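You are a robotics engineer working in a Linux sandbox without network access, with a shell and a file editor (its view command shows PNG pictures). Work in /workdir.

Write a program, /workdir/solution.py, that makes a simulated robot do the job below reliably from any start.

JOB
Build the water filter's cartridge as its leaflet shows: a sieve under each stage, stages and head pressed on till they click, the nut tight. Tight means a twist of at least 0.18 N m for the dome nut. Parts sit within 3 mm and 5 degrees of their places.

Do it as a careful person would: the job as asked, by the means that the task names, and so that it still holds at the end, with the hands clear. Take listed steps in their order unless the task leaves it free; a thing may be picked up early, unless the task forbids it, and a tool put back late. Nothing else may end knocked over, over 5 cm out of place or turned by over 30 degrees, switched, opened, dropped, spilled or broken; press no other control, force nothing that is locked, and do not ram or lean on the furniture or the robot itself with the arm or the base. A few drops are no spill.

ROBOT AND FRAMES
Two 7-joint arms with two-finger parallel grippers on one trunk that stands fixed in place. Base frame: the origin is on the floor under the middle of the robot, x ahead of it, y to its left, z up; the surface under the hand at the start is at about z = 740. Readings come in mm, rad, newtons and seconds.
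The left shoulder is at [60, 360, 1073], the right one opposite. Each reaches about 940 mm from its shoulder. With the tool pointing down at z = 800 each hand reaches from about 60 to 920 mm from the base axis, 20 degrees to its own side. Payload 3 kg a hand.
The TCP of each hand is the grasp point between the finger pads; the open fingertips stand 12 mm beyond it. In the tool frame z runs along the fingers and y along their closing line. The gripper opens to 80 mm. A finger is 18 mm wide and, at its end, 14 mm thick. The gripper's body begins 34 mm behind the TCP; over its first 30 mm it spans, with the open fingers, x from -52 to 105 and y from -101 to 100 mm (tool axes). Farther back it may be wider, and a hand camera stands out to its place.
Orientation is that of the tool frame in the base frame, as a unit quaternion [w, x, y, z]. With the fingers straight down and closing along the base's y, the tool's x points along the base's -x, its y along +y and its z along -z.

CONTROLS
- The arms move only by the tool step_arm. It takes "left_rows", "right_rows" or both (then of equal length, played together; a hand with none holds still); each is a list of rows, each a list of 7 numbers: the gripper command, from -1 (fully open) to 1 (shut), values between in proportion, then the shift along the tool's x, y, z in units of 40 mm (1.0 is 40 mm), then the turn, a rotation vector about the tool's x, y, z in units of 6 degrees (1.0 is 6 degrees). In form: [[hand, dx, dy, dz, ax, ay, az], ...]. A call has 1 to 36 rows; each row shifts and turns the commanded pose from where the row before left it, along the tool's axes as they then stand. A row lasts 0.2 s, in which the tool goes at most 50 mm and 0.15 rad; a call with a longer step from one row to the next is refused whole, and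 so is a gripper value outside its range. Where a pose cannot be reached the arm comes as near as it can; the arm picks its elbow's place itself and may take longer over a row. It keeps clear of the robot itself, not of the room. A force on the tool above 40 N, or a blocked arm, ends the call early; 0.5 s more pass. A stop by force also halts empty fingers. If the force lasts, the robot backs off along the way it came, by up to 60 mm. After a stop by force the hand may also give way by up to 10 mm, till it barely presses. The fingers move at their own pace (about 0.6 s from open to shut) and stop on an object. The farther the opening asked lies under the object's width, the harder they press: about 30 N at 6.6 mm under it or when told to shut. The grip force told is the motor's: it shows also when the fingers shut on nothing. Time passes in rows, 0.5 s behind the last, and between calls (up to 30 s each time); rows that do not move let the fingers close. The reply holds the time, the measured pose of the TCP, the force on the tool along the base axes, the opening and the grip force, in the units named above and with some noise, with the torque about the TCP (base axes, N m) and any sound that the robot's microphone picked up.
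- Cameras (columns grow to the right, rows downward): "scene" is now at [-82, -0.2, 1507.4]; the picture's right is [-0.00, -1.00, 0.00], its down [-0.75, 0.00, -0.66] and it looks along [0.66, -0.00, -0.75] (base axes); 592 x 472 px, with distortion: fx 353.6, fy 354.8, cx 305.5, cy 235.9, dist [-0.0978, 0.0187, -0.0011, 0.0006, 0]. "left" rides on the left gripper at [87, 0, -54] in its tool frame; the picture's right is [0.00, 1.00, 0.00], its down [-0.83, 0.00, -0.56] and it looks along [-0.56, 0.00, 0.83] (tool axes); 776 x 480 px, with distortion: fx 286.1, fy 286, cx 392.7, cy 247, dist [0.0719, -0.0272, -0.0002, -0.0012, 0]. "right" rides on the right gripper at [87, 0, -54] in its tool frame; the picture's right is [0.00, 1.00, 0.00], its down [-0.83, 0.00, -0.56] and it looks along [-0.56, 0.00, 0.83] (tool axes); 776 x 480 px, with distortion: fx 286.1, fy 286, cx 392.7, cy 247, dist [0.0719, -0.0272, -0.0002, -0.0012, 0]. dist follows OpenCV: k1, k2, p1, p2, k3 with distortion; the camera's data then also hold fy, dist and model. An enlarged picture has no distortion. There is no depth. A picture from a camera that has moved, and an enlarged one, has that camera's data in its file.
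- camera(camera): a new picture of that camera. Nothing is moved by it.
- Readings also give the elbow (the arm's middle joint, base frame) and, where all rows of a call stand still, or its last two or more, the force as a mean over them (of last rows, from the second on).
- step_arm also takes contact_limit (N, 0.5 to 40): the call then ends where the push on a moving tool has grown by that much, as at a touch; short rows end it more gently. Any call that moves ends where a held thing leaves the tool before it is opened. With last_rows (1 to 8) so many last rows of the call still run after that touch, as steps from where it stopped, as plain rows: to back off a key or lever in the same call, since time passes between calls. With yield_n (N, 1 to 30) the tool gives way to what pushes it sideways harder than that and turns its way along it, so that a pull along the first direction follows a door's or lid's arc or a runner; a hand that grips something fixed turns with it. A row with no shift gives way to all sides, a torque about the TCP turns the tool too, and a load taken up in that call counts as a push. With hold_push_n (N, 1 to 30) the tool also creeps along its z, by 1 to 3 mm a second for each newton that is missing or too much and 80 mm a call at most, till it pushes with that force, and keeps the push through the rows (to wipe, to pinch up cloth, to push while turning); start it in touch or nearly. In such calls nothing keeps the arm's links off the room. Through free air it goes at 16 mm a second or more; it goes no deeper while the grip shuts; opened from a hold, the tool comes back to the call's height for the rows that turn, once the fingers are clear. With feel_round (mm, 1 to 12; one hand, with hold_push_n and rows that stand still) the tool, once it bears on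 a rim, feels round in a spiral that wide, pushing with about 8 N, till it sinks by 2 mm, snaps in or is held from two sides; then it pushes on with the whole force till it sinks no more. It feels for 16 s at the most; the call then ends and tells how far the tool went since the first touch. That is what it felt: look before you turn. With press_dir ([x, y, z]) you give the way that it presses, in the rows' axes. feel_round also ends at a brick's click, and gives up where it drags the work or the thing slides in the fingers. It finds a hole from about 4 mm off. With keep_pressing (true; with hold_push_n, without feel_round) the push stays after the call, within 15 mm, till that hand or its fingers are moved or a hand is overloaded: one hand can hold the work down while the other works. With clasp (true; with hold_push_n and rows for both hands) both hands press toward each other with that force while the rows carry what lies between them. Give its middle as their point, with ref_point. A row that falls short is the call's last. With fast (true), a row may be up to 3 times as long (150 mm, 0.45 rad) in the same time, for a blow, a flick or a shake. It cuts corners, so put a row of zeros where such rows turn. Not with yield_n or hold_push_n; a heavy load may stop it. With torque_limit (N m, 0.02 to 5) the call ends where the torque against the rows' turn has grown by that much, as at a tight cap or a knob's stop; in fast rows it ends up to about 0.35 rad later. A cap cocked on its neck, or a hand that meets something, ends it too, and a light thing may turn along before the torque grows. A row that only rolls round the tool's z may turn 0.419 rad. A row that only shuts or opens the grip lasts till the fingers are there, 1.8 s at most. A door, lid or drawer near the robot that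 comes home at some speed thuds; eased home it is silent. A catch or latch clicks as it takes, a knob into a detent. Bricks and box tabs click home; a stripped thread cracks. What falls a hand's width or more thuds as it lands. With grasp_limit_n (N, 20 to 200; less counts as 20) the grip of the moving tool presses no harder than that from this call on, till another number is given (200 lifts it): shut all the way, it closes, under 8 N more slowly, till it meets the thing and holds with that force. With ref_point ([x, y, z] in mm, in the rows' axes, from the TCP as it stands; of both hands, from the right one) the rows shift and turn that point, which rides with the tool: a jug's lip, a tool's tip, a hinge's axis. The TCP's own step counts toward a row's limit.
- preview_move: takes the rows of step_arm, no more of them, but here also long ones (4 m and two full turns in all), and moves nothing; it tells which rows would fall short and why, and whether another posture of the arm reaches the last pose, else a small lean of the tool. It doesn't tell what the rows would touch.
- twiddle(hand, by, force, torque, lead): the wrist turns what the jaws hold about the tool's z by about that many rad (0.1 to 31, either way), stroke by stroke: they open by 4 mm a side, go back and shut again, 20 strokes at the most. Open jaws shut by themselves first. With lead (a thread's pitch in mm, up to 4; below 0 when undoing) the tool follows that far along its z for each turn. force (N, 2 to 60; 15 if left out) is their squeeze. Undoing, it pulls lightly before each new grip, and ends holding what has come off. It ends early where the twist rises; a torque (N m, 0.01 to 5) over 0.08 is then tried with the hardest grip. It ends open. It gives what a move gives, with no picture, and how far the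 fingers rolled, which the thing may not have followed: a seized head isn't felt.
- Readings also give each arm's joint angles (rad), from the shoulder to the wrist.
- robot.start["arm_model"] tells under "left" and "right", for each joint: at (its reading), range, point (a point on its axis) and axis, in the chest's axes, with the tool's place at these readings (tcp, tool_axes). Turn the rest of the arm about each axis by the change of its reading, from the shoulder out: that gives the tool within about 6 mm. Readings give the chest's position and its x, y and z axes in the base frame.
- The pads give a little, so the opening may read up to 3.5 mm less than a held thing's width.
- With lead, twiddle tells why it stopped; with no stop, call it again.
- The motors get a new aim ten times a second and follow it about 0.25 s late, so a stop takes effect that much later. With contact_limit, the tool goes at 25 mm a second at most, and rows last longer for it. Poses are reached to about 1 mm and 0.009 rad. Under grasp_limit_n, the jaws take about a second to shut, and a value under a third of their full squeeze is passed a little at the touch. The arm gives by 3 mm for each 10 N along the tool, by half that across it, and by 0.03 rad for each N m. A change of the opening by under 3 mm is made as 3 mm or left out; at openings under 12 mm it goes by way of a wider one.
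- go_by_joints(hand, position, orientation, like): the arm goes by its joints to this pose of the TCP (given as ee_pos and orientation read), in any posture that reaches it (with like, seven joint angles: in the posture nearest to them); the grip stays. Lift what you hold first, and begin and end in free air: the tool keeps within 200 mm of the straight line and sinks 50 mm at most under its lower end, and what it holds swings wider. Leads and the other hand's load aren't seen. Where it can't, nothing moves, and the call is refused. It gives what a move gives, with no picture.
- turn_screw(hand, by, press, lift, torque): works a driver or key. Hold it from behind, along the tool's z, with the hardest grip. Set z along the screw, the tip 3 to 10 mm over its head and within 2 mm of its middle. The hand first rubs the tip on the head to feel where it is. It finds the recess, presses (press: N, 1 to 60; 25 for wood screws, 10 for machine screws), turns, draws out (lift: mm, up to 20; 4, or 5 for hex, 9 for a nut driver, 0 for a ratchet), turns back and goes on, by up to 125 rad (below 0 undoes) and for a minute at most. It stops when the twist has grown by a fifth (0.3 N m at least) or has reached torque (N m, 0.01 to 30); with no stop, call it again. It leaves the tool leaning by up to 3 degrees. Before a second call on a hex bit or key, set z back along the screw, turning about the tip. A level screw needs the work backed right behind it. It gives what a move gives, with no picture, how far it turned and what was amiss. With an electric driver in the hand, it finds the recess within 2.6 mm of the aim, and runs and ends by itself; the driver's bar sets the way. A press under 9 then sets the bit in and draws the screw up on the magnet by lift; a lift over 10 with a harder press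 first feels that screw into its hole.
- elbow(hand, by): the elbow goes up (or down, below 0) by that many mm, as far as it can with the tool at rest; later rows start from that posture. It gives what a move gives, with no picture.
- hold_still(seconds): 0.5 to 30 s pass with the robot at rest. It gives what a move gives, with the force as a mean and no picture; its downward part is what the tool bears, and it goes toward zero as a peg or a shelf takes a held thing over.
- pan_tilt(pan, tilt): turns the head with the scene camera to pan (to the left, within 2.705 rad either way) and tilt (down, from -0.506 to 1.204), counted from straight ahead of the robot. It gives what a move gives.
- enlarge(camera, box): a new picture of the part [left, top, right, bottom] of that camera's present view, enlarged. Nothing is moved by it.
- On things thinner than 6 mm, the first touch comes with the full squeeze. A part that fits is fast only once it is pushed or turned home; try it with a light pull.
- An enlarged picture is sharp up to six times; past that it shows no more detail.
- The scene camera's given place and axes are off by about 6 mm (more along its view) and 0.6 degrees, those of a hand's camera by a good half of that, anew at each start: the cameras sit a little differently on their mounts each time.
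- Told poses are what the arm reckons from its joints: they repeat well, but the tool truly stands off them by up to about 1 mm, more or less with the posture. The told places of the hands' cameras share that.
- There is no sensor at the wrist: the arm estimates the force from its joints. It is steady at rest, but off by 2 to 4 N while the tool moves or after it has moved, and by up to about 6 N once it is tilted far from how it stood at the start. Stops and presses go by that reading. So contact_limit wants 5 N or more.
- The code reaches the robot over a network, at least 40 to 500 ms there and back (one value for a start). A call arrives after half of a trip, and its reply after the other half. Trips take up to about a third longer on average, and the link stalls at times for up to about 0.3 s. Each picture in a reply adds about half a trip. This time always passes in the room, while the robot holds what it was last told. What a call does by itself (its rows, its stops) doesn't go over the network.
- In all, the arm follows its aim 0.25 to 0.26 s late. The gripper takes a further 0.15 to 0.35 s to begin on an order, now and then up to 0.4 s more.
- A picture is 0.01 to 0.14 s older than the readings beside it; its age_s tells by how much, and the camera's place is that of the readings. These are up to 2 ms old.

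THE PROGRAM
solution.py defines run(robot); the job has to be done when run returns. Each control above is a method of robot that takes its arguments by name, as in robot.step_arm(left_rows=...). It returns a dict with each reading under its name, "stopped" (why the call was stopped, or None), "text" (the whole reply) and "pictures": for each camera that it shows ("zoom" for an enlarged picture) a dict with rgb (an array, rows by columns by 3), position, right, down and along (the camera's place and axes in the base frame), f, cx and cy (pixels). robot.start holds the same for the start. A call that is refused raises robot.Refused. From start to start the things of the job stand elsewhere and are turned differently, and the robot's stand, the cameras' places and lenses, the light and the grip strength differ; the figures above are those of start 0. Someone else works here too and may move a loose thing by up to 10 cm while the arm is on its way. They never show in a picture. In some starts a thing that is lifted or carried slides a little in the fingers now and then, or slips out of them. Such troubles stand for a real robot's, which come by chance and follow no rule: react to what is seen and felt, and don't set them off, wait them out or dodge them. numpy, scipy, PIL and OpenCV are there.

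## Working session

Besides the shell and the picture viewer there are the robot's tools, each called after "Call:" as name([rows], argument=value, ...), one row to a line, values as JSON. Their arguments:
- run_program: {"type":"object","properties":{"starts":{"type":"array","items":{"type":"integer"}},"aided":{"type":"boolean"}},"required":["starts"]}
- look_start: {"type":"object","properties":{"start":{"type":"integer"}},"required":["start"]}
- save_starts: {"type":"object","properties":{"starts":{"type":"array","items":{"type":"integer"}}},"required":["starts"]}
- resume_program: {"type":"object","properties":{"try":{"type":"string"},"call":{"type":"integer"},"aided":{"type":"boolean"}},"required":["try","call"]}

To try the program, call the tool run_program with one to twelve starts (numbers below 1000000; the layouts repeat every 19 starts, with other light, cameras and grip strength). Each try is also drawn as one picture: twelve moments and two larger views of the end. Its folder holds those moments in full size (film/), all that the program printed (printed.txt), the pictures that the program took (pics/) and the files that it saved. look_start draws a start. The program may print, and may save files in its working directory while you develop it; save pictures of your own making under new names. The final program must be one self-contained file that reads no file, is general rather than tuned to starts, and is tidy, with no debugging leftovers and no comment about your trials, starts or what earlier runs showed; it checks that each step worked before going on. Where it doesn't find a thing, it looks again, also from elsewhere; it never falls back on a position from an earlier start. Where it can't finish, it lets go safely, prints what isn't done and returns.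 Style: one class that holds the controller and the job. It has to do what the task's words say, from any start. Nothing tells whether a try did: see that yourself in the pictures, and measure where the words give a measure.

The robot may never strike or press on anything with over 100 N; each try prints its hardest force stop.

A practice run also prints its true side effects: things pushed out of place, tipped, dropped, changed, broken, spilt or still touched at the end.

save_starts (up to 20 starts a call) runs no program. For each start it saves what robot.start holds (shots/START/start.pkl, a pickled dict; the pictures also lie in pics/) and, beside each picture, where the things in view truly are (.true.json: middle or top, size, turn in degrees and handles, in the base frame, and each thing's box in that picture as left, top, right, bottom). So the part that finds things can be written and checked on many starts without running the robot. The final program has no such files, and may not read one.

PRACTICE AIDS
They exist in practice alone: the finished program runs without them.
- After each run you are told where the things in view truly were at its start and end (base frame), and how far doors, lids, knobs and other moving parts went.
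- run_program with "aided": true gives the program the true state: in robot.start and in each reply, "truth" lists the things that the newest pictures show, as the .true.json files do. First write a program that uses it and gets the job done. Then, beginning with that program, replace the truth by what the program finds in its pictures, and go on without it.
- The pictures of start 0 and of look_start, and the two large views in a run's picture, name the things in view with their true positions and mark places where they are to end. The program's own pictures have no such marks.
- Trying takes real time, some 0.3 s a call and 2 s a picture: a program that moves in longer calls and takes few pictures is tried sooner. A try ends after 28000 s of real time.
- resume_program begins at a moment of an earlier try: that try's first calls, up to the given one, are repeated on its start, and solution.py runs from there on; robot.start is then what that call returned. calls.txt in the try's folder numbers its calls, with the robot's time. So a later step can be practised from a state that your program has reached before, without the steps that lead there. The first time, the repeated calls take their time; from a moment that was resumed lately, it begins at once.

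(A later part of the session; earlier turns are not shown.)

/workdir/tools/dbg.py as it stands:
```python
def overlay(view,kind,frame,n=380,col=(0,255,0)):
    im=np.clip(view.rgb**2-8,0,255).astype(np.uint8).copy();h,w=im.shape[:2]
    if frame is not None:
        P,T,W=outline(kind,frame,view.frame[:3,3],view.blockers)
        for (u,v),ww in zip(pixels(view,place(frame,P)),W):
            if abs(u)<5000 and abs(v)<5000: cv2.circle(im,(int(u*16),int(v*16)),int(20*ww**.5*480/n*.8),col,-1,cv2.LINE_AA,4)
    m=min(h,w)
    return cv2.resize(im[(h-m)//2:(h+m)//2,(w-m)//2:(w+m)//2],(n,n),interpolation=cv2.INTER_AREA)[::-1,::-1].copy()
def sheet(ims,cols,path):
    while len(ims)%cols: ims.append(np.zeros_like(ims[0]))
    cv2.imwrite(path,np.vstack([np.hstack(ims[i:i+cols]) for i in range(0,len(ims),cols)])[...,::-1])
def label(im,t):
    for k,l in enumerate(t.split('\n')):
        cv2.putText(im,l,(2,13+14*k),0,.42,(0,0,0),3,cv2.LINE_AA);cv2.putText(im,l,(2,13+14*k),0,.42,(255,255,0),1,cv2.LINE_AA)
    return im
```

```bash
cd /workdir && cat src/c_find.py
```

```text
# ---------------------------------------------------------------- finding parts by their colours

# Each colour's tones (warmth, purpleness, lightness) with their spreads. Shiny walls mirror the wood.
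PALETTE = {
    "wood": [(.39, -.02, -.05, .07, .02, .2), (.28, -.01, .12, .06, .015, .12)],
    "table": [(-.39, .02, -.05, .07, .025, .3)],
    "white": [(-.05, .035, .25, .1, .025, .25), (.13, .025, -.02, .1, .02, .25)],
    "purple": [(-.22, .26, -.1, .08, .08, .4), (.03, .21, -.3, .12, .07, .35)],
    "red": [(.5, .22, -.4, .17, .07, .3), (.65, .09, -.35, .17, .04, .3)],
    "yellow": [(.66, -.14, -.2, .15, .045, .3)],
    "green": [(-.1, -.18, -.3, .09, .055, .3), (.28, -.13, -.35, .12, .035, .3)],
    "black": [(-.08, .04, -.95, .16, .045, .3), (.4, -.01, -.8, .18, .03, .2)],
    "blue": [(-1.05, .07, -.35, .2, .05, .3)],
}
FAIR, SURE = .42, .62  # marks of a find that is to be believed, and of one that needs no further search


def tones(rgb):
    red, green, blue = np.moveaxis(2 * np.log(rgb), -1, 0)
    return np.stack([red - blue, (red + blue) / 2 - green, (red + green + blue) / 3], -1)


def colour_cast(rgb, usual=None):
    """The picture's tint and exposure, judged by the wood and the table top in it. A close-up may show
    little of these, so it keeps near to the camera's usual cast."""
    seen = tones(cv2.resize(rgb, (80, 50), interpolation=cv2.INTER_AREA)).reshape(-1, 1, 3)
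    known = np.array([PALETTE[name][0][:3] for name in ("wood", "table")])
    cast, leeway = np.array([.2, -.045, 5.05] if usual is None else usual), np.array([.05, .012, .3])
    for width in (.2, .12, .07):
        off = seen - cast - known
        weights = np.exp(-.5 * np.sum((off / (width, width / 3, .4)) ** 2, -1, keepdims=True))
        cast += np.sum(off * weights, (0, 1)) / (weights.sum() + 40)
        if usual is not None:
            cast = cast.clip(usual - leeway, usual + leeway)
    return cast


def colours_at(view, points):
    """For a grid of points in space: how surely the picture shows each colour there. "open" tells
    where it shows anything that is not known yet."""
    cell = np.linalg.norm(np.diff(pixels(view, points[len(points) // 2, :2]), axis=0))
    seen = tones(sample(view, points, cv2.GaussianBlur(view.rgb, (0, 0), .4 * np.clip(cell, 1, 9))))
    seen -= view.cast
    likely = {name: sum((1 + np.sum(((seen - t[:3]) / t[3:]) ** 2, -1) / 8) ** -5.5 / np.prod(t[3:]) for t in entries)
              for name, entries in PALETTE.items()}
    likely["open"] = sum(likely.values()) + .01
    likely["black"] = likely["black"] + .7 * likely["white"]  # the carbon's top mirrors the lamps
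    scale = in_picture(view, points, 0) * (1 - sample(view, points, view.known)) / likely["open"]
    return {name: (value * scale).astype(np.float32) for name, value in likely.items()}


def window(view, point, reach, cell):
    """A square grid about a point, across the line of sight."""
    axes = swing(view.frame[:3, 2], point - view.frame[:3, 3]) @ view.frame[:3, :3]
    half = int(reach / cell)
    down, right = np.mgrid[-half:half + 1, -half:half + 1][..., None] * cell
    return Record(frame=pose(view.frame[:3, 3], axes), f=np.linalg.norm(point - view.frame[:3, 3]) / cell,
                  cx=half, cy=half, points=point + right * axes[:, 0] + down * axes[:, 1])


def paint(grid, kind, frame):
    """The colours that the part would show in the grid's cells, as a mask for each."""
    model = shape(kind)
    points = place(frame, model.skin)
    order = np.argsort(-(points @ grid.frame[:3, 2]))
    size = len(grid.points)
    column, row = np.clip(pixels(grid, points[order]) + 1.5, 0, size + 1).astype(int).T
    image = np.full((size + 2, size + 2), -1)
    image[row, column] = model.skin_colours[order]
    return {name: (image[1:-1, 1:-1] == i).astype(np.float32) for i, name in enumerate(model.colours) if name}


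def likeness(view, kind, frame):
    """How far the picture has the part's colours where the part would show them (0 to 1)."""
    model = shape(kind)
    grid = window(view, place(frame, model.middle), model.reach + 2, model.cell)
    seen, masks = colours_at(view, grid.points), paint(grid, kind, frame)
    seen["white"] = np.maximum(seen["white"], .6 * seen["black"])  # in the hand's shadow it is dark grey
    found = np.array([np.sum(seen[name] * mask) for name, mask in masks.items()])
    areas = np.array([np.sum(seen["open"] * mask) for mask in masks.values()])
    return float(np.exp((areas @ np.log(found / (areas + 1) + .01) - 15) / (areas.sum() + 5)))


def shows(view, point):
    """Whether a point lies in a part of the picture that nothing known covers."""
    return in_picture(view, point) and sample(view, point[None, None], view.known)[0, 0] < .5


def unlike(kind, a, b):
    """By how many degrees two poses of a part differ."""
    wings = min(angle(a[:3, 0], side * b[:3, 0]) for side in (1, -1)) if kind == "nut" else 0
    return max(angle(a[:3, 2], b[:3, 2]), wings)


def at_height(view, points, height):
    """The points at this height that the camera sees in line with the given ones."""
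    eye = view.frame[:3, 3]
    return eye + (points - eye) * (height - eye[2]) / (points[..., 2:] - eye[2])


def gap_under(kind, frame, floor):
    """How far a part is above the ground. floor gives the ground's height under points."""
    points = place(frame, shape(kind).hull)
    return np.min(points[:, 2] - floor(points))


def grounded(view, kind, frame, floor):
    """A part's pose, shifted along the line of sight till it touches the ground."""
    middle = place(frame, shape(kind).middle)
    return pose(at_height(view, middle, middle[2] - gap_under(kind, frame, floor)) - middle) @ frame


def seek(view, kind, guesses, slack, tries, belief=lambda frame: 1):
    """Slides each guess of a part's pose to where the colours agree best, and fits the most promising
    ones to the edges. Gives the best find, with its pose and a mark for it (0 to 1)."""
    model = shape(kind)
    point = place(guesses[0], model.middle)
    wide, tight = (window(view, point, model.reach + more, model.cell) for more in (slack + 4, 4))
    seen = colours_at(view, wide.points)
    gains = {name: value - seen["open"] * (.2 if name in STAGES.values() else .5) for name, value in seen.items()}

    def slid(frame):
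        score = sum(cv2.matchTemplate(gains[name], mask, cv2.TM_CCORR) for name, mask in paint(tight, kind, frame).items())
        row, column = np.unravel_index(score.argmax(), score.shape)
        middle = place(frame, model.middle)
        target = at_height(view, wide.points[row + tight.cy, column + tight.cx], middle[2])
        return Record(score=score.max(), frame=pose(target - middle) @ frame)

    def fitted(start, reaches):
        frame, share, evidence = fit(view, kind, start, reaches)
        area = sum(np.sum(gains[name] * mask) for name, mask in paint(wide, kind, frame).items())
        score = max(evidence, 0) * max(area, 1) ** .5 * belief(frame)
        return Record(score=score, frame=frame, share=share * belief(frame))

    def ranked(finds):
        return sorted(finds, key=lambda find: -find.score)

    starts = [slid(guesses[0]).frame]
    for find in ranked(map(slid, guesses[1:])):
        if len(starts) < tries and all(unlike(kind, find.frame, other) > 16 for other in starts):
            starts.append(find.frame)
    finds = [fitted(start, COARSE + FINE) for start in starts + guesses[:1]]
    shake, middle = np.random.default_rng(0), pose(model.middle)
    for size, count in ((1, 3), (.7, 2), (.4, 1)):
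        for find in ranked(finds)[:count]:
            for step in shake.normal(0, size, (4, 6)) * np.r_[1.5, 1.5, 1.5, [0 if kind == "cage" else .13] * 3]:
                start = nudged(find.frame @ middle, step) @ np.linalg.inv(middle)
                finds.append(fitted(slid(start).frame if size == 1 else start, COARSE[2:] + FINE))
    best = ranked(finds)[0]
    return Record(kind=kind, frame=best.frame, score=best.score, mark=best.share * likeness(view, kind, best.frame) ** .5)


@lru_cache(None)
def attitudes(kind, step=15):
    """The ways that a part can lie in, upright first."""
    found = []
    for tilt in range(0, {"cage": 0, "seal": 90, "nut": 140, "head": 140}.get(kind, 180) + 1, step):
        for heading in np.linspace(0, 360, max(round(360 * np.sin(np.radians(tilt)) / step), 1), endpoint=False):
            spins = range(0, 180, step) if kind == "nut" else [0]
            found += [turn(Z, heading) @ turn(X, tilt) @ turn(Z, spin) for spin in spins]
    return [r for r in found if kind != "nut" or abs(r[2, 0]) < .5]


def recognise(view, kind, point, floor, slack=25, hint=()):
    """Seeks a part that lies near a point, any way round."""
    guesses = [grounded(view, kind, pose(point - rotation @ shape(kind).middle, rotation), floor)
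               for rotation in attitudes(kind)]

    def belief(frame):
        leeway = 4 if kind == "seal" else 0  # it may lie on its stand
        fair = np.exp(-.5 * (max(abs(gap_under(kind, frame, floor) - leeway) - leeway - 5, 0) / 8) ** 2)
        return fair * (1 if frame[2, 2] > .7 else .9)

    return seek(view, kind, [*hint, *guesses], slack, 14, belief)


def confirm(view, kind, guesses, fixed="", belief=lambda frame: 1):
    """Fits a part that is expected in one of some poses, the likeliest first. Gives the best find."""
    finds = []
    for guess in guesses:
        frame, share, _ = fit(view, kind, guess, fixed=fixed)
        finds.append(Record(kind=kind, frame=frame, mark=share * likeness(view, kind, frame) ** .5 * belief(frame)))
        if finds[-1].mark > SURE:
            break
    return max(finds, key=lambda find: find.mark)


def levelled(view, found, expected=Z):
    """A find's pose. Where its axis is about the expected one, it is fitted anew with just that axis."""
    axis, middle = found.frame[:3, 2], pose(shape(found.kind).middle)
    if angle(axis, expected) > 3:
        return found.frame
    start = pose(place(found.frame, middle[:3, 3]), swing(axis, expected) @ found.frame[:3, :3])
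    return fit(view, found.kind, start @ np.linalg.inv(middle), FINE, "XY")[0]


CELL = 2.5


def plan_of(views, height):
    """The colours on a level grid over the table, put together from all views."""
    x, y = np.mgrid[230:1050:CELL, -800:800:CELL]
    points = np.stack([x, y, np.full_like(x, height)], -1)
    seen = [colours_at(view, points) for view in views]
    return points, {name: np.max([colours[name] for colours in seen], 0) for name in seen[0]}


def largest_patch(mask, width):
    """The outline of a mask's largest patch that is wider than width mm, as (row, column) points."""
    mask = cv2.morphologyEx(mask.astype(np.uint8), cv2.MORPH_OPEN, np.ones((int(width / CELL) | 1,) * 2))
    outlines = cv2.findContours(mask, cv2.RETR_EXTERNAL, cv2.CHAIN_APPROX_NONE)[0]
    if not outlines:
        raise RuntimeError("the table and the board are not in sight")
    return max(outlines, key=cv2.contourArea)[:, 0, ::-1]


def find_table(views):
    """The outline of the table top, as far as it shows."""
    points, seen = plan_of(views, TABLE)
    return cv2.convexHull(points[tuple(largest_patch(seen["table"] > .6, 12).T)][:, :2].astype(np.float32))


def within(outline, points):
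    """Which points of a plan lie inside an outline."""
    corners = (outline[:, 0] - points[0, 0, :2]) / CELL
    return cv2.fillConvexPoly(np.zeros(points.shape[:2], np.float32), corners[:, ::-1].astype(np.int32), 1)


def find_board(views, table):
    """The parts board as a box. Its frame lies in the middle of its top, with y along its length."""
    points, seen = plan_of(views, BOARD)
    rim = points[tuple(largest_patch(seen["wood"] * within(table, points) > .5, 25).T)]
    middle, size, heading = cv2.minAreaRect(rim[:, :2].astype(np.float32))
    x, y = np.sort(size) / 2 + 2
    return ((-x, -y, TABLE - BOARD), (x, y, 0)), pose([*middle, BOARD], turn(Z, (heading + 45) % 90 - 45))


def find_leaflet(views, board, side):
    """The leaflet that leans back behind one half of the board: its foot is where the table top ends."""
    depths = board[0][1][0] + np.arange(0., 100)
    x, y = np.meshgrid(depths, np.arange(-190, 190, 5.), indexing="ij")
    lines = []
    for heading in range(-6, 7):
        frame = board[1] @ pose([0, side * 230, TABLE - BOARD], turn(Z, heading))
        table = np.max([colours_at(view, place(frame, np.stack([x, y, 0 * x], -1)))["table"] for view in views], 0)
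        drop = -gaussian_filter1d(table.mean(1), 2, order=1)
        lines.append((drop.max(), frame @ pose(depths[drop.argmax()] * X, turn(Y, 28))))
    return ((0, -260, -5), (60, 260, 305)), max(lines, key=lambda line: line[0])[1]


def strongest_spot(views, table, colour, size):
    """Where the views show most of a colour that is not known yet: how much, the point and the view."""
    spots = []
    for view in views:
        points, seen = plan_of([view], BOARD + size)
        rim = at_height(view, np.insert(table, 2, TABLE, -1), BOARD + size)[..., :2]
        on_table = cv2.erode(within(rim, points), np.ones((5, 5)))
        amount = cv2.GaussianBlur(cv2.medianBlur(seen[colour], 3) ** 2 * on_table, (0, 0), size / CELL)
        amount /= 1 + np.sum((points - view.frame[:3, 3])[..., :2] ** 2, -1) / 700 ** 2
        spots.append((amount.max(), points.reshape(-1, 3)[amount.argmax()], view))
    return max(spots, key=lambda spot: spot[0])
```

```bash
cd /workdir && ls runs/ && ls runs/026* | head -40 && cat dev/env.py && cat dev/tiles.py && cat dev/all.sh
```

```text
002_start6
003_start6
004_start6
005_start6
006_start6
007_start6
008_start6
009_start6
010_start6
011_start19
011_start21
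011_start22
011_start23
011_start24
011_start29
011_start30
011_start32
011_start33
011_start36
011_start37
012_start25
013_start20
013_start25
014_start20
015_start20
016_start20
017_start20
018_start20
019_start20
020_start20
021_start20
022_start20
023_start20
024_start38
024_start40
024_start43
024_start46
024_start51
024_start56
025_start57
025_start58
025_start60
025_start61
025_start62
025_start63
025_start64
025_start65
025_start66
025_start67
025_start68
025_start70
026_start77
026_start78
026_start81
026_start82
026_start87
026_start88
026_start89
026_start90
026_start91
026_start92
026_start93
026_start94
runs/026_start77:
calls.txt
film
film.png
log.txt
pics
printed.txt
sheet0.jpg
sheet1.jpg
solution.py
state.pkl
views.pkl

runs/026_start78:
calls.txt
film
film.png
log.txt
pics
printed.txt
sheet0.jpg
sheet1.jpg
solution.py
state.pkl
views.pkl

runs/026_start81:
calls.txt
film
film.png
log.txt
pics
printed.txt
sheet0.jpg
sheet1.jpg
solution.py
state.pkl
views.pkl

runs/026_start82:
import pickle,glob,time,sys,json
exec(''.join(open(f).read() for f in sorted(glob.glob('/workdir/src/*.py')))); exec(open('/workdir/tools/dbg.py').read())
np.set_printoptions(precision=2,suppress=True,linewidth=200)
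STARTS=(19,21,22,23,24,29,30,32,33,36,37)
KIND={'sieve disc':'sieve','rubber seal':'seal','ceramic dome':'dome','clay bead stage':'clay stage','sand stage':'sand stage','zeolite stage':'zeolite stage','carbon stage':'carbon stage','cartridge head':'head','dome nut':'nut','mineral stone cage':'cage'}
def load(s): return pickle.load(open(f'/workdir/runs/011_start{s}/data.pkl','rb'))
def pic(p): return dict(p,rgb=cv2.imdecode(p['rgb'],1))
def find(D,w): return [t for t in D['truth'] if w in t['name']]
def scene_of(D):
    t=find(D,'board')[0]; B=pose(t['centre'][:2]+[752],turn(Z,t['yaw']+90))
    def floor(p):
        l=local(B,p); return np.where((abs(l[...,0])<140)&(abs(l[...,1])<340),752.,740.)
    L=[(((0,-230,0),(4,230,305)),pose(l['centre'][:2]+[740],turn(Z,l['yaw']+90))@pose([-96.5,0,0],turn(Y,29))) for l in find(D,'leaflet')]
    return B,floor,L
def views_of(run):
    V=pickle.load(open(f'/workdir/runs/{run}/views.pkl','rb')); out=[]
    for d in V:
        v=Record(**d['view']); v.rgb=np.sqrt(cv2.imdecode(d['jpg'],1).astype(np.float32)+8); v.known=cv2.imdecode(d['known'],0).astype(np.float32)
        v.cast=getattr(v,'cast',colour_cast(v.rgb))
        out.append(Record(**{k:x for k,x in d.items() if k not in('view','jpg','known')},v=v))
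    return out
def at_rest_now(b):
    now={}
    for h in HANDS:
        r=b.rest[h]; x,y,z,w=Rotation.from_matrix(r.tool[:3,:3]).as_quat()
        now.update({h+'_ee_pos':r.tool[:3,3],h+'_orientation':[w,x,y,z],h+'_joint angles':r.joints,h+'_grip_width':80})
    return now
def builder_of(run,key):
    S=pickle.load(open(f'/workdir/runs/{run}/state.pkl','rb'))
    b=CartridgeBuilder.__new__(CartridgeBuilder); b.tried=[]
    for k,v in S[key].items(): setattr(b,k,pickle.loads(v))
    b.now=at_rest_now(b); return b
# tiles.py RUN n n n ... -> /tmp/a.png
import sys,glob,cv2,numpy as np
ims=[]
for a in sys.argv[1:]:
    if 'start' in a: d=sorted(glob.glob(f'/workdir/runs/*{a}'))[-1]; continue
    for n in ([int(a)] if '-' not in a else range(int(a.split('-')[0]),int(a.split('-')[1])+1)):
        s=cv2.imread(f'{d}/sheet{n//48}.jpg'); r,c=divmod(n%48,8); ims.append(s[r*240:r*240+240,c*240:c*240+240])
w=min(len(ims),6); ims+=[0*ims[0]]*(-len(ims)%w)
cv2.imwrite('/tmp/a.png',np.vstack([np.hstack(ims[i:i+w]) for i in range(0,len(ims),w)]))
export OMP_NUM_THREADS=1; cd /workdir
timeout 570 python3 dev/sim.py 0 2 4 6 8 10 12 14 16 18 > /tmp/a.txt 2>&1 &
timeout 570 python3 dev/sim.py 1 3 5 7 9 11 13 15 17 > /tmp/b.txt 2>&1; wait; cat /tmp/a.txt /tmp/b.txt | sort -n -s | cut -c1-400
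```

```bash
cd /workdir && cat src/a_shapes.py src/b_fit.py
```

```text
"""Builds the water filter's cartridge on its stone cage, step by step as the leaflet shows.

Lengths are in mm. A pose is a 4 x 4 matrix in the base frame. A part's own frame has
its origin in the middle of its foot and z along its axis, toward its top.
"""
from copy import copy
from functools import lru_cache
from itertools import islice, product
from types import SimpleNamespace as Record

import cv2
import numpy as np
from scipy.ndimage import gaussian_filter1d
from scipy.spatial import ConvexHull
from scipy.spatial.transform import Rotation

X, Y, Z = np.eye(3)
HANDS = ("left", "right")
OTHER = {"left": "right", "right": "left"}
DOWN = np.diag([-1., 1., -1.])
TABLE, BOARD = 740, 752

# The stages from the bottom up (leaflet steps 3, 5, 7 and 9), with the colours of their fillings.
STAGES = {"clay stage": "red", "sand stage": "yellow", "zeolite stage": "green", "carbon stage": "black"}


def spigot():
    return [(19.5, 10, "purple"), (19.5, 0, "purple"), (23.2, 0, "purple"), (24.5, 1.2, "purple")]


def socket(floor, colour):
    return [(29, floor + 14.4, "purple"), (28.4, floor + 15, "purple"), (26.6, floor + 15, "purple"),
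            (25.1, floor + 13.5, "purple"), (25.1, floor, colour), (0, floor, None)]


# Half sections of the parts: radius, height, and the colour of the face that begins there.
SECTIONS = {
    "cage": [(0, 0, None), (61.9, 0, None), (61.9, 44, "purple"), (29, 50, "purple")] + socket(50, "purple"),
    "sieve": [(0, 0, "white"), (23.7, 0, "white"), (23.7, 2, "white"), (6, 2, "white"), (6, 11.5, "white"),
              (5, 12.5, "white"), (0, 12.5, None)],
    "head": [(0, 10, "purple")] + spigot() + [
        (24.5, 10, "purple"), (28.85, 10, "purple"), (28.85, 23.9, "purple"), (27.9, 24.9, "purple"),
        (4.95, 25, "white"), (4.95, 81.7, "white"), (3.9, 83, "white"), (0, 83, None)],
    "seal": [(6.5, 0, "blue"), (20.9, 0, "blue"), (20.9, 4.6, "blue"), (20.5, 5, "blue"), (6.5, 5, "blue"),
             (5.5, 4, "blue"), (5.5, 1, "blue")],
    "dome": [(8, 0, "white"), (28.2, 0, "white"), (28.9, .9, "white"), (28.95, 24, "white"), (27.3, 32, "white"),
             (23.2, 39.3, "white"), (16, 44, "white"), (5.6, 45.2, None), (5.6, 2, None)],
    "nut": [(5.9, 0, "white"), (9.85, 0, "white"), (9.85, 9.3, "white"), (9.4, 10, "white"), (5.25, 10, None),
            (5.25, .6, "white")],
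    **{name: [(0, 10, colour)] + spigot() + [(24.5, 10, colour), (29, 10, colour), (29, 30.5, "purple")]
       + socket(30.5, colour) for name, colour in STAGES.items()},
}
WING = np.array([(9.5, 2.7), (18.15, 4.8), (20.85, 11.5), (19.1, 20.5), (13.1, 20.5), (7.4, 10)])
WING_HALF = 2.13
SEAL_STAND = (-15, -11, -8), (15, 11, 0)  # the two small blocks of the board that the seal lies on


# ---------------------------------------------------------------- poses

def unit(v):
    return v / np.maximum(np.linalg.norm(v, axis=-1, keepdims=True), 1e-9)


def turn(axis, degrees):
    return cv2.Rodrigues(np.radians(degrees) * np.asarray(axis, float))[0]


def pose(point=(0, 0, 0), rotation=None):
    result = np.eye(4)
    result[:3, 3] = point
    if rotation is not None:
        result[:3, :3] = rotation
    return result


def place(frame, points):
    return np.asarray(points, float) @ frame[:3, :3].T + frame[:3, 3]


def local(frame, points):
    return (np.asarray(points, float) - frame[:3, 3]) @ frame[:3, :3]


def nudged(frame, step):
    """The frame after a small shift and turn, both along its own axes."""
    return frame @ pose(step[:3], cv2.Rodrigues(np.array(step[3:], float))[0])


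def raised(frame, height):
    return pose(height * Z) @ frame


def backed(frame, length):
    return frame @ pose(-length * Z)


def step_between(a, b):
    """The shift and the rotation vector, along a's axes, that lead from pose a to pose b."""
    return np.r_[local(a, b[:3, 3]), cv2.Rodrigues(a[:3, :3].T @ b[:3, :3])[0][:, 0]]


def path(stops, stride, bend):
    """Poses along the straight lines from stop to stop, at most stride mm and bend rad apart."""
    poses = []
    for a, b in zip(stops, stops[1:]):
        step = step_between(a, b)
        count = int(max(np.linalg.norm(step[:3]) / stride, np.linalg.norm(step[3:]) / bend)) + 1
        poses += [nudged(a, step * (i + 1) / count) for i in range(count)]
    return poses


def angle(a, b):
    return float(np.degrees(np.arccos(np.clip(unit(a) @ unit(b), -1, 1))))


def swing(a, b):
    """The shortest rotation that takes direction a to direction b."""
    axis = np.cross(a, b)
    return turn(unit(axis) if np.linalg.norm(axis) > 1e-6 else X, angle(a, b))


# ---------------------------------------------------------------- shapes

def distance_map(polygon):
    """Signed distance to a flat polygon, on a grid of 0.2 mm that begins at (0, -10)."""
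    mask = np.zeros((550, 400), np.uint8)
    corners = np.array([(-5 if r == 0 else r, z + 10) for r, z in polygon]) * 5
    cv2.fillPoly(mask, [np.round(corners * 16).astype(np.int32)], 1, shift=4)
    return (cv2.distanceTransform(1 - mask, cv2.DIST_L2, 5) - cv2.distanceTransform(mask, cv2.DIST_L2, 5)) / 5


def look_up(grid, r, z):
    r_in, z_in = np.minimum(r, 79), np.clip(z, -10, 99)
    inside = grid[(z_in * 5 + 50.5).astype(int), (r_in * 5 + .5).astype(int)]
    return inside + np.hypot(r - r_in, z - z_in)


def ring(r, z, spacing):
    """Points round a circle, and the outward direction at each."""
    count = max(int(2 * np.pi * r / spacing), 14)
    a = (np.arange(count) + .3) * 2 * np.pi / count
    out = np.stack([np.cos(a), np.sin(a), 0 * a], 1)
    return r * out + z * Z, out


def between(a, b, spacing):
    count = max(int(np.linalg.norm(b - a) / spacing + .5), 1)
    return a + np.outer((np.arange(count) + .5) / count, b - a)


@lru_cache(None)
def shape(kind):
    """A part's model: its creases (point, tangent, the normals on both sides, how well it
    shows), coloured points on its skin, its side faces, and its distance maps."""
    corners = np.array([c[:2] for c in SECTIONS[kind]], float)
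    colours = [c[2] for c in SECTIONS[kind]]
    ends = np.roll(corners, -1, 0)
    normals = unit(ends - corners)[:, ::-1] * (1, -1)
    spacing = 1.5 if kind == "nut" else 2.5
    grain = {"nut": .7, "cage": 2}.get(kind, 1.2)
    creases, skin, skin_colours = [], [], []

    def add_crease(points, tangent, before, after, shows):
        creases.append(np.hstack([points] + [np.broadcast_to(v, points.shape) for v in (tangent, before, after)]
                                 + [np.full((len(points), 1), shows)]))

    def add_skin(points, colour):
        skin.append(points)
        skin_colours.extend([colour] * len(points))

    for i, (r, z) in enumerate(corners):
        if r > 0 and (colours[i] or colours[i - 1]):
            points, out = ring(r, z, spacing)
            before, after = (n[0] * out + n[1] * Z for n in (normals[i - 1], normals[i]))
            bend = angle(before[0], after[0])
            shows = 1 if colours[i] != colours[i - 1] else .5 if bend > 60 else .25 if bend > 40 else 0
            add_crease(points, np.cross(Z, out), before, after, shows)
        if r + ends[i, 0] > 0:
            for r_skin, z_skin in between(corners[i], ends[i], grain):
                add_skin(ring(r_skin, z_skin, grain)[0], colours[i])
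    if kind == "nut":
        block = np.mgrid[-22:22:grain, -WING_HALF:WING_HALF:7j, 0:22:grain].reshape(3, -1).T
        add_skin(block[look_up(distance_map(WING), abs(block[:, 0]), block[:, 2]) < 0], "white")
        for side in (1, -1):
            outline = np.insert(WING, 1, 0, 1) * (side, 1, 1)
            rims = side * np.cross(unit(np.diff(outline, axis=0)), Y)
            for i, rim in enumerate(rims):
                a, b = outline[i:i + 2]
                for face in (Y, -Y):
                    add_crease(between(a, b, spacing) + WING_HALF * face, unit(b - a), rim, face, .5)
                if i:
                    add_crease(between(a - WING_HALF * Y, a + WING_HALF * Y, spacing), Y, rims[i - 1], rim, .25)
    skin = np.vstack(skin)
    creases = np.vstack(creases)
    sides = [(a, b, n) for a, b, n, colour in zip(corners, ends, normals, colours) if colour and n[0] > .3]
    names, middle = list(dict.fromkeys(skin_colours)), creases[:, 2].max() / 2 * Z
    hull = skin[ConvexHull(skin).vertices]
    return Record(creases=creases, sides=sides, spacing=spacing, cell=1.5 * grain,
                  skin=skin, colours=names, skin_colours=np.array([names.index(c) for c in skin_colours]),
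                  body=distance_map(corners), wing=distance_map(WING) if kind == "nut" else None,
                  height=2 * middle[2], middle=middle, radius=np.linalg.norm(creases[:, :2], axis=1).max(),
                  reach=np.linalg.norm(skin - middle, axis=1).max(), hull=hull[::len(hull) // 150 + 1])


def distance(kind, points):
    """Signed distance to a solid in its own frame: a part (its name), a ball (its radius) or a box
    (its two corners)."""
    if isinstance(kind, int):
        return np.linalg.norm(points, axis=-1) - kind
    if isinstance(kind, tuple):
        low, high = np.asarray(kind, float)
        gap = np.maximum(low - points, points - high)
        return np.linalg.norm(np.maximum(gap, 0), axis=-1) + np.minimum(gap.max(-1), 0)
    model, (x, y, z) = shape(kind), np.moveaxis(points, -1, 0)
    result = look_up(model.body, np.hypot(x, y), z)
    if model.wing is not None:
        result = np.minimum(result, np.maximum(look_up(model.wing, abs(x), z), abs(y) - WING_HALF))
    return result


def surface(kind, spacing=20):
    """Points on the outside of a solid, in its own frame."""
    if isinstance(kind, str):
        return shape(kind).hull
    if isinstance(kind, int):
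        return kind * unit(surface(((-30, -30, -30), (30, 30, 30))))
    lines = [np.linspace(low, high, int((high - low) / spacing) + 2) for low, high in zip(*kind)]
    points = np.stack(np.meshgrid(*lines), -1).reshape(-1, 3)
    return points[distance(kind, points) > -.01]


RAY = np.r_[.8:6:.8, 6:90:1.8]


def in_sight(kind, frame, points, eye, blockers):
    """Which of the part's points (own frame) the eye sees past the part itself and the blockers."""
    rays = points[:, None] + RAY[:, None] * unit(local(frame, eye) - points)[:, None]
    seen = distance(kind, rays).min(1) > -.45
    for solid, at in blockers:
        rays_there = place(np.linalg.inv(at) @ frame, rays[seen, 2::2])
        seen[seen] = distance(solid, rays_there).min(1, initial=9) > .3
    return seen


def outline(kind, frame, eye, blockers=(), thin=1):
    """The edges of a part that show from the eye: points, tangents (own frame) and weights."""
    model, e = shape(kind), local(frame, eye)
    points, tangents, before, after, shows = np.split(model.creases[::thin], (3, 6, 9, 12), 1)
    front = [np.sum(n * (e - points), 1) > 0 for n in (before, after)]
    weights = np.where(front[0] != front[1], 1, shows[:, 0] * front[0])
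    points, tangents, weights = [points], [tangents], [weights]
    for a, b, (n_r, n_z) in model.sides:
        cosine = (n_r * a[0] + n_z * (a[1] - e[2])) / (n_r * np.hypot(*e[:2]) + 1e-9)
        if abs(cosine) < 1 and np.linalg.norm(b - a) > 2:
            for bearing in np.arctan2(e[1], e[0]) + np.arccos(cosine) * np.array([1, -1]):
                plane = np.array([[np.cos(bearing), np.sin(bearing), 0], Z])
                line = between(a, b, model.spacing * thin) @ plane
                points.append(line)
                tangents.append(np.tile(unit(b - a) @ plane, (len(line), 1)))
                weights.append(np.ones(len(line)))
    points, tangents, weights = map(np.concatenate, (points, tangents, weights))
    keep = weights > 0
    keep[keep] = in_sight(kind, frame, points[keep], eye, blockers)
    return points[keep], tangents[keep], weights[keep]


# ---------------------------------------------------------------- fitting shapes to pictures

def pixels(view, points):
    x, y, depth = np.moveaxis(local(view.frame, points), -1, 0)
    depth = np.maximum(depth, 1)
    return np.stack([view.cx + view.f * x / depth, view.cy + view.f * y / depth], -1).astype(np.float32)


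def sample(view, points, image=None):
    """The picture's values at a grid of points in space."""
    at = pixels(view, points)
    return cv2.remap(view.rgb if image is None else image, at[..., 0], at[..., 1], cv2.INTER_LINEAR,
                     borderMode=cv2.BORDER_REPLICATE)


def in_picture(view, points, margin=3):
    at = pixels(view, points)
    return np.all((at > margin) & (at < np.array(view.rgb.shape[1::-1]) - margin), -1)


def match_edges(view, kind, frame, reach):
    """Seeks each edge of the part across its line, about reach mm far. Gives the edge points, the
    directions sought in, the offsets found, the edges' weights and how good each find is (0 to 1)."""
    eye = view.frame[:3, 3]
    points, tangents, weights = outline(kind, frame, eye, view.blockers)
    points, tangents = place(frame, points), tangents @ frame[:3, :3].T
    keep = in_picture(view, points) & (weights >= (.5 if reach > 1.2 else 0))
    points, tangents, weights = points[keep], tangents[keep], weights[keep]
    across = unit(np.cross(points - eye, tangents))
    if not len(points):
        return points, across, weights, weights, weights
    pixel = np.linalg.norm(frame[:3, 3] - eye) / view.f
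    step = max(reach / 10, .06)
    offsets = np.arange(-30, 31) * step
    strip = points[:, None] + offsets[:, None] * across[:, None]
    along = shape(kind).spacing * np.array([-.4, -.2, 0, .2, .4])
    profile = np.mean([sample(view, strip + a * tangents[:, None]) for a in along], 0)
    blur = max(1.2 * step, .7 * pixel)
    slope = np.linalg.norm(gaussian_filter1d(profile, blur / step, axis=1, order=1), axis=2)
    slope *= np.hypot(blur, pixel) / step * 2.5
    peaks = np.pad((slope[:, 1:-1] >= slope[:, :-2]) & (slope[:, 1:-1] > slope[:, 2:]), ((0, 0), (1, 1)))
    merit = peaks * slope ** 2 / (slope ** 2 + .5 ** 2) * np.exp(-.5 * (offsets / reach) ** 2)
    rows, best = np.arange(len(points)), np.clip(merit.argmax(1), 1, len(offsets) - 2)
    low, mid, high = (slope[rows, best + k] for k in (-1, 0, 1))
    found = offsets[best] + step * np.clip(.5 * (high - low) / np.maximum(2 * mid - low - high, 1e-6), -.5, .5)
    return points, across, found, weights, merit.max(1)


def solve_step(jacobian, found, weights, reach, damping):
    """A damped least-squares step that lets stray edges count little."""
    step = np.zeros(jacobian.shape[1])
    for scale in (2 * reach, reach, .5 * reach, .35 * reach):
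        w = weights / (1 + ((found - jacobian @ step) / scale) ** 2)
        step = np.linalg.solve(jacobian.T @ (jacobian * w[:, None]) + np.diag(damping), jacobian.T @ (w * found))
    return step


COARSE = (3, 2.5, 2, 1.5, 1.1)
FINE = (1.1, .8, .6, .4, .3, .3)


def fit(view, kind, frame, reaches=COARSE + FINE, fixed=""):
    """Refines a part's pose on a picture, but for the fixed ones of its shifts (xyz) and turns (XYZ). Gives
    the pose, the share of its edges found, and by how many mm of edge the finds outweigh the misses."""
    middle, fixed = pose(shape(kind).middle), fixed + {"nut": "", "cage": "XYZ"}.get(kind, "Z")
    damping = [1e9 if way in fixed else 30 if way.isupper() else .03 for way in "xyzXYZ"]
    for reach in reaches:
        points, across, found, weights, merit = match_edges(view, kind, frame, reach)
        points, across = local(frame @ middle, points), across @ frame[:3, :3]
        step = solve_step(np.hstack([across, np.cross(points, across)]), found, weights * merit, reach, damping)
        frame = nudged(frame @ middle, step) @ np.linalg.inv(middle)
    return frame, weights @ merit / (weights.sum() + 5), weights @ (merit - .3) * shape(kind).spacing


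def fit_stack(view, stack):
    """The shift that brings a stack of parts onto its picture, and the share of edges found."""
    shift, blockers = np.zeros(3), view.blockers
    for reach in COARSE + FINE:
        moved, rows = [(kind, pose(shift) @ frame) for kind, frame in stack], []
        for i, (kind, frame) in enumerate(moved):
            view.blockers = blockers + moved[:i] + moved[i + 1:]
            rows.append(match_edges(view, kind, frame, reach)[1:])
        across, found, weights, merit = map(np.concatenate, zip(*rows))
        shift += solve_step(across, found, weights * merit, reach, [.03, .03, .3])
    view.blockers = blockers
    return shift, weights @ merit / (weights.sum() + 5)


def fit_mount(views, cage):
    """From pictures of the cage out of several directions: the error of the camera's told pose, the
    cage's pose, and the least share of edges found in a picture."""
    error = np.eye(4)
    for reach in (5, 4, 3, 3) + COARSE + FINE:
        rows = []
        for view in views:
            view.frame = view.told @ error
            points, across, found, weights, merit = match_edges(view, "cage", cage, reach)
            at, normal = local(view.frame, points), across @ view.frame[:3, :3]
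            rows.append((np.hstack([across, -normal, -np.cross(at, normal)]), found, weights, merit))
        jacobian, found, weights, merit = map(np.concatenate, zip(*rows))
        step = solve_step(jacobian, found, weights * merit, reach, [.01, .01, 1e6] + [.3] * 3 + [2e4] * 3)
        cage, error = pose(cage[:3, 3] + step[:3]), nudged(error, step[3:])
    return error, cage, min(weights @ merit / (weights.sum() + 5) for _, _, weights, merit in rows)


def as_view(picture, error, usual_cast=None):
    """A picture without distortion, with its camera's pose put right by the mount's error. The
    values are square roots of the brightness, so that edges in shadow count like those in light."""
    axes = np.stack([picture[k] for k in ("right", "down", "along")], 1)
    told = pose(picture["position"], Rotation.from_matrix(axes).as_matrix())
    rgb, f, cx, cy = (picture[k] for k in ("rgb", "f", "cx", "cy"))
    if "dist" in picture:
        lens = np.array([[f, 0, cx], [0, picture["fy"], cy], [0, 0, 1]])
        rgb = cv2.undistort(rgb, lens, np.array(picture["dist"], float), None,
                            np.array([[f, 0, cx], [0, f, cy], [0, 0, 1]]))
    rgb = np.sqrt(rgb.astype(np.float32) + 8)
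    return Record(rgb=rgb, cast=colour_cast(rgb, usual_cast), told=told, frame=told @ error, f=f, cx=cx, cy=cy,
                  blockers=[], known=np.zeros(rgb.shape[:2], np.float32))


def cover(view, solids, margin=0):
    """Marks the places in the picture that show these known things, and margin pixels round them."""
    for solid, at in solids:
        points = place(at, surface(solid))
        points = points[local(view.frame, points)[:, 2] > 15]
        if len(points):
            rim = cv2.convexHull(pixels(view, points).astype(np.int32))
            cv2.polylines(cv2.fillConvexPoly(view.known, rim, 1), [rim], True, 1, 2 * margin + 1)
```

```bash
cd /workdir && cat src/d_arm.py src/e_grips.py
```

```text
# ---------------------------------------------------------------- the arm's kinematics

def arm_from(readings, hand):
    """The arm's joints as screws in the base frame."""
    model = readings["arm_model"][hand]
    chest = pose(readings["chest position"], np.transpose(readings["chest axes"]))
    axes = unit(np.array(model["axis"]) @ chest[:3, :3].T)
    tool = chest @ pose(model["tcp"], Rotation.from_matrix(np.transpose(model["tool_axes"])).as_matrix())
    return Record(at=np.array(model["at"]), limits=np.array(model["range"]).T, points=place(chest, model["point"]),
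                  axes=axes, cross=np.cross(np.eye(3), axes[:, None]), tool=tool, side=1 if hand == "left" else -1)


def forward(arm, joints):
    """The tool's pose, and a point on each joint's axis with that axis."""
    a = (joints - arm.at)[:, None, None]
    moves = np.tile(np.eye(4), (7, 1, 1))
    moves[:, :3, :3] += np.sin(a) * arm.cross + (1 - np.cos(a)) * (arm.cross @ arm.cross)
    moves[:, :3, 3] = arm.points - (moves[:, :3, :3] @ arm.points[..., None])[..., 0]
    for i in range(1, 7):
        moves[i] = moves[i - 1] @ moves[i]
    points, axes = ((moves[:, :3, :3] @ v[..., None])[..., 0] for v in (arm.points, arm.axes))
    return moves[6] @ arm.tool, points + moves[:, :3, 3], axes


def follow(arm, joints, poses):
    """The joint angles at each pose of a path, or None where the arm cannot go along it with ease."""
    low = np.minimum(np.maximum(arm.limits[0] + .1, [-9, -9, -9, .62, -9, -9, -9]), joints - .01)
    high = np.maximum(arm.limits[1] - .1, joints + .01)
    track = []
    for goal in poses:
        before = joints
        for _ in range(8):
            tool, points, axes = forward(arm, joints)
            error = (step_between(tool, goal).reshape(2, 3) @ tool[:3, :3].T / [[300], [1]]).ravel()
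            if abs(error).max() < .004:
                break
            jacobian = np.hstack([np.cross(axes, tool[:3, 3] - points) / 300, axes])
            joints = joints + jacobian @ np.linalg.solve(jacobian.T @ jacobian + 1e-4 * np.eye(6), error)
        if abs(error).max() > .004 or abs(joints - before).max() > .7 or any(joints < low) or any(joints > high):
            return None
        track.append(joints)
    return track


LINK_RADII = (46, 46, 48, 46, 50, 52, 54, 42, 42, 58, 60, 70, 30, 30)


def links(arm, joints):
    """The middles of balls that fill the wrist and the forearm, whose bulge is on the arm's inner side."""
    tool, points, axes = forward(arm, joints)
    wrist, back, bulge = points[4], arm.side * axes[4], -arm.side * axes[5]
    column = place(tool, np.outer([-125, -165, -207, -245], Z))
    forearm = [wrist + a * back + b * bulge for a, b in ((0, 0), (0, 78), (70, 80), (140, 70), (210, 35), (280, 0))]
    return np.vstack([column, (column[2] + wrist) / 2, forearm, points[3], place(tool, [(60, 0, -122), (-60, 0, -122)])])


def fingers(opening):
    half = opening / 2
    return [((-x, min(side * half, side * (half + thick)), near), (x, max(side * half, side * (half + thick)), far))
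            for side in (1, -1) for x, thick, near, far in ((9, 14, -8, 12), (10, 21, -17, -8), (11, 27, -34, -17))]


HAND_BODY = [((-22, -101, -50), (22, 101, -34)), ((-31, -101, -100), (31, 101, -50)),
             ((-52, -18, -90), (-30, 18, -48)), ((30, -26, -100), (105, 26, -54))]


@lru_cache(None)
def hand_points(opening):
    """Points on the fingers and the hand's body (tool frame), and the room that each is to keep."""
    near = np.vstack([surface(box, 7) for box in fingers(opening)])
    far = np.vstack([surface(box, 13) for box in HAND_BODY])
    return np.vstack([near, far]), np.r_[np.full(len(near), 1.5), np.full(len(far), 6)]


def clearance(solids, points, room=0):
    """For each set of points: the least room that is left over to any of the solids."""
    gaps = [np.min(distance(solid, local(at, points)) - room, -1) for solid, at in solids]
    return np.min(gaps + [np.full(np.shape(points)[:-2], 999.)], 0)


# ---------------------------------------------------------------- ways to hold the parts

ORDER = [kind for stage in STAGES for kind in ("sieve", stage)] + ["head", "seal", "dome", "nut"]
ON_STUD = {"seal": 25, "dome": 30, "nut": 75.2}  # heights of their places above the head's foot
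PITCH = 1.5
TIGHT = .34  # N m, safely over the 0.18 that is asked
SHIFTS = [0 * X, 0 * X, .8 * X, .7 * Y - .4 * X, -.7 * Y - .4 * X]  # where a part is tried, in turn
ANY_SPIN, ANY_LEAN = range(0, 360, 15), range(-170, 171, 5)
FROM_BELOW = [lean for lean in ANY_LEAN if abs(lean) > 60]
EASY_FIRST = sorted(range(-165, 181, 15), key=abs)  # the tool's headings, counted from the arm's own

# For each kind: the spot that is gripped (x and z), how far beyond the TCP it lies, the width there,
# the tool's spins about the part and its leans about the closing line, and the leans with which the
# part can go onto the cartridge. The other grips serve to move a part or to stand it up.
GRIPS = {
    "sieve": [((0, 8), 7, 11, ANY_SPIN, [0], [0]), ((0, 1), 4, 47.5, ANY_SPIN, FROM_BELOW, [])],
    "head": [((0, 51), 4, 10, ANY_SPIN, ANY_LEAN, range(-35, 11))],
    "seal": [((0, 4), 9, 41.8, ANY_SPIN, [0], [0]), ((0, 2.5), 4, 41.8, ANY_SPIN, ANY_LEAN, [])],
    "dome": [((0, 18), 4, 58, ANY_SPIN, ANY_LEAN, range(-35, 11))],
    "nut": [((0, 6.5), 7, 19, (0, 180), [0], [0]), ((0, 11.5), 4, 41.7, (90, 270), ANY_LEAN, []),
            *(((x, 17), 4, 4.3, (0, 180), range(-10, 11, 10), []) for x in (-20, 20))],
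    **{name: [((0, 32), 4, 58, ANY_SPIN, ANY_LEAN, range(-35, 11)), ((0, 17), 4, 58, ANY_SPIN, FROM_BELOW, [])]
       for name in STAGES},
}


def squared(kind, frame, up=Z):
    """The same pose, with a round part turned about its axis so that its y is level, and the seal face up."""
    if kind == "nut":
        return frame
    axis = frame[:3, 2] * (-1 if kind == "seal" and frame[:3, 2] @ up < 0 else 1)
    level = unit(np.cross(Z, axis) if 1 < angle(axis, Z) < 179 else np.cross(axis, X))
    foot = place(frame, shape(kind).middle) - axis * shape(kind).middle[2]
    return pose(foot, np.stack([np.cross(level, axis), level, axis], 1))


def alike(kind, frame, like):
    """The same pose of a part, named so that its axes lie nearest to those of another."""
    frame = squared(kind, frame, like[:3, 2])
    if kind == "nut":
        return frame if frame[:3, 0] @ like[:3, 0] > 0 else frame @ pose(rotation=turn(Z, 180))
    return pose(frame[:3, 3], swing(like[:3, 2], frame[:3, 2]) @ like[:3, :3])


def tool_on(frame, grip, floor):
    """The tool's pose for a grip on a part, lifted so that the fingertips clear the floor; None if
    the pads would then miss the spot."""
    tool = backed(frame @ grip.spot, grip.sink)
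    tips = place(tool, surface(fingers(grip.opening)[0], 7) * [[[1, 1, 1]], [[1, -1, 1]]]).reshape(-1, 3)
    tool = raised(tool, max(np.max(floor(tips) + 1.8 - tips[:, 2]), 0))
    x, _, z = local(tool, (frame @ grip.spot)[:3, 3])
    return tool if abs(x) < 7.6 and z < 9.9 else None


def fetching(tool):
    """The stops on the way to a grip and up again."""
    return [backed(tool, 60), tool, raised(tool, 50)]


def grips_on(kind, frame, play):
    """The grips on a part that come from above, with the fingers opened by play mm more than needed."""
    for (x, z), sink, width, spins, leans, final in GRIPS[kind]:
        for spin, lean in product(spins, leans):
            rotation = turn(Z, spin) @ turn(Y, lean) @ DOWN
            _, closing, along = frame[2, :3] @ rotation
            if along < -.5 and abs(closing) < .6:
                yield Record(spot=pose([x, 0, z], rotation), sink=sink, width=width, least=.72 * width - 2,
                             opening=min(width + play, 80), lean=lean, final=lean in final)


def rough_grips_on(kind, frame, play):
    """Grips round a small part as a whole, which leave it to turn between the fingers as it will."""
    model = shape(kind)
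    for heading, lean in product(ANY_SPIN, range(-60, 61, 10)) if model.reach < 25 else ():
        spot = pose(.75 * model.middle, frame[:3, :3].T @ turn(Z, heading) @ turn(Y, lean) @ DOWN)
        width = 2 * abs(local(spot, model.hull)[:, 1]).max()
        yield Record(spot=spot, sink=6, width=width, least=2, opening=width + play, lean=lean, final=False)


# What is tried for a part, in turn: the grips, the fingers' play, the spare room round the hand, and
# the tilts with which the part may be set down (None: it goes straight onto the cartridge).
EASY = [(grips_on, 22, 14, [None]), (grips_on, 10, 14, [None])]
ASIDE = [(grips_on, 22, 6, range(0, 31, 10)), (grips_on, 8, 4, range(0, 31, 10))]
RESORTS = [*EASY, (grips_on, 22, 4, [None]), (grips_on, 8, 4, [None]), *ASIDE, (grips_on, 8, 0, [None]),
           *((grips, 8, spare, [*range(0, 45, 5), *range(45, 131, 15)]) for spare in (2, -3) for grips in (grips_on, rough_grips_on))]


def heading_of(vector):
    return float(np.degrees(np.arctan2(vector[1], vector[0])))


def wrapped(degrees):
    return (degrees + 180) % 360 - 180
```

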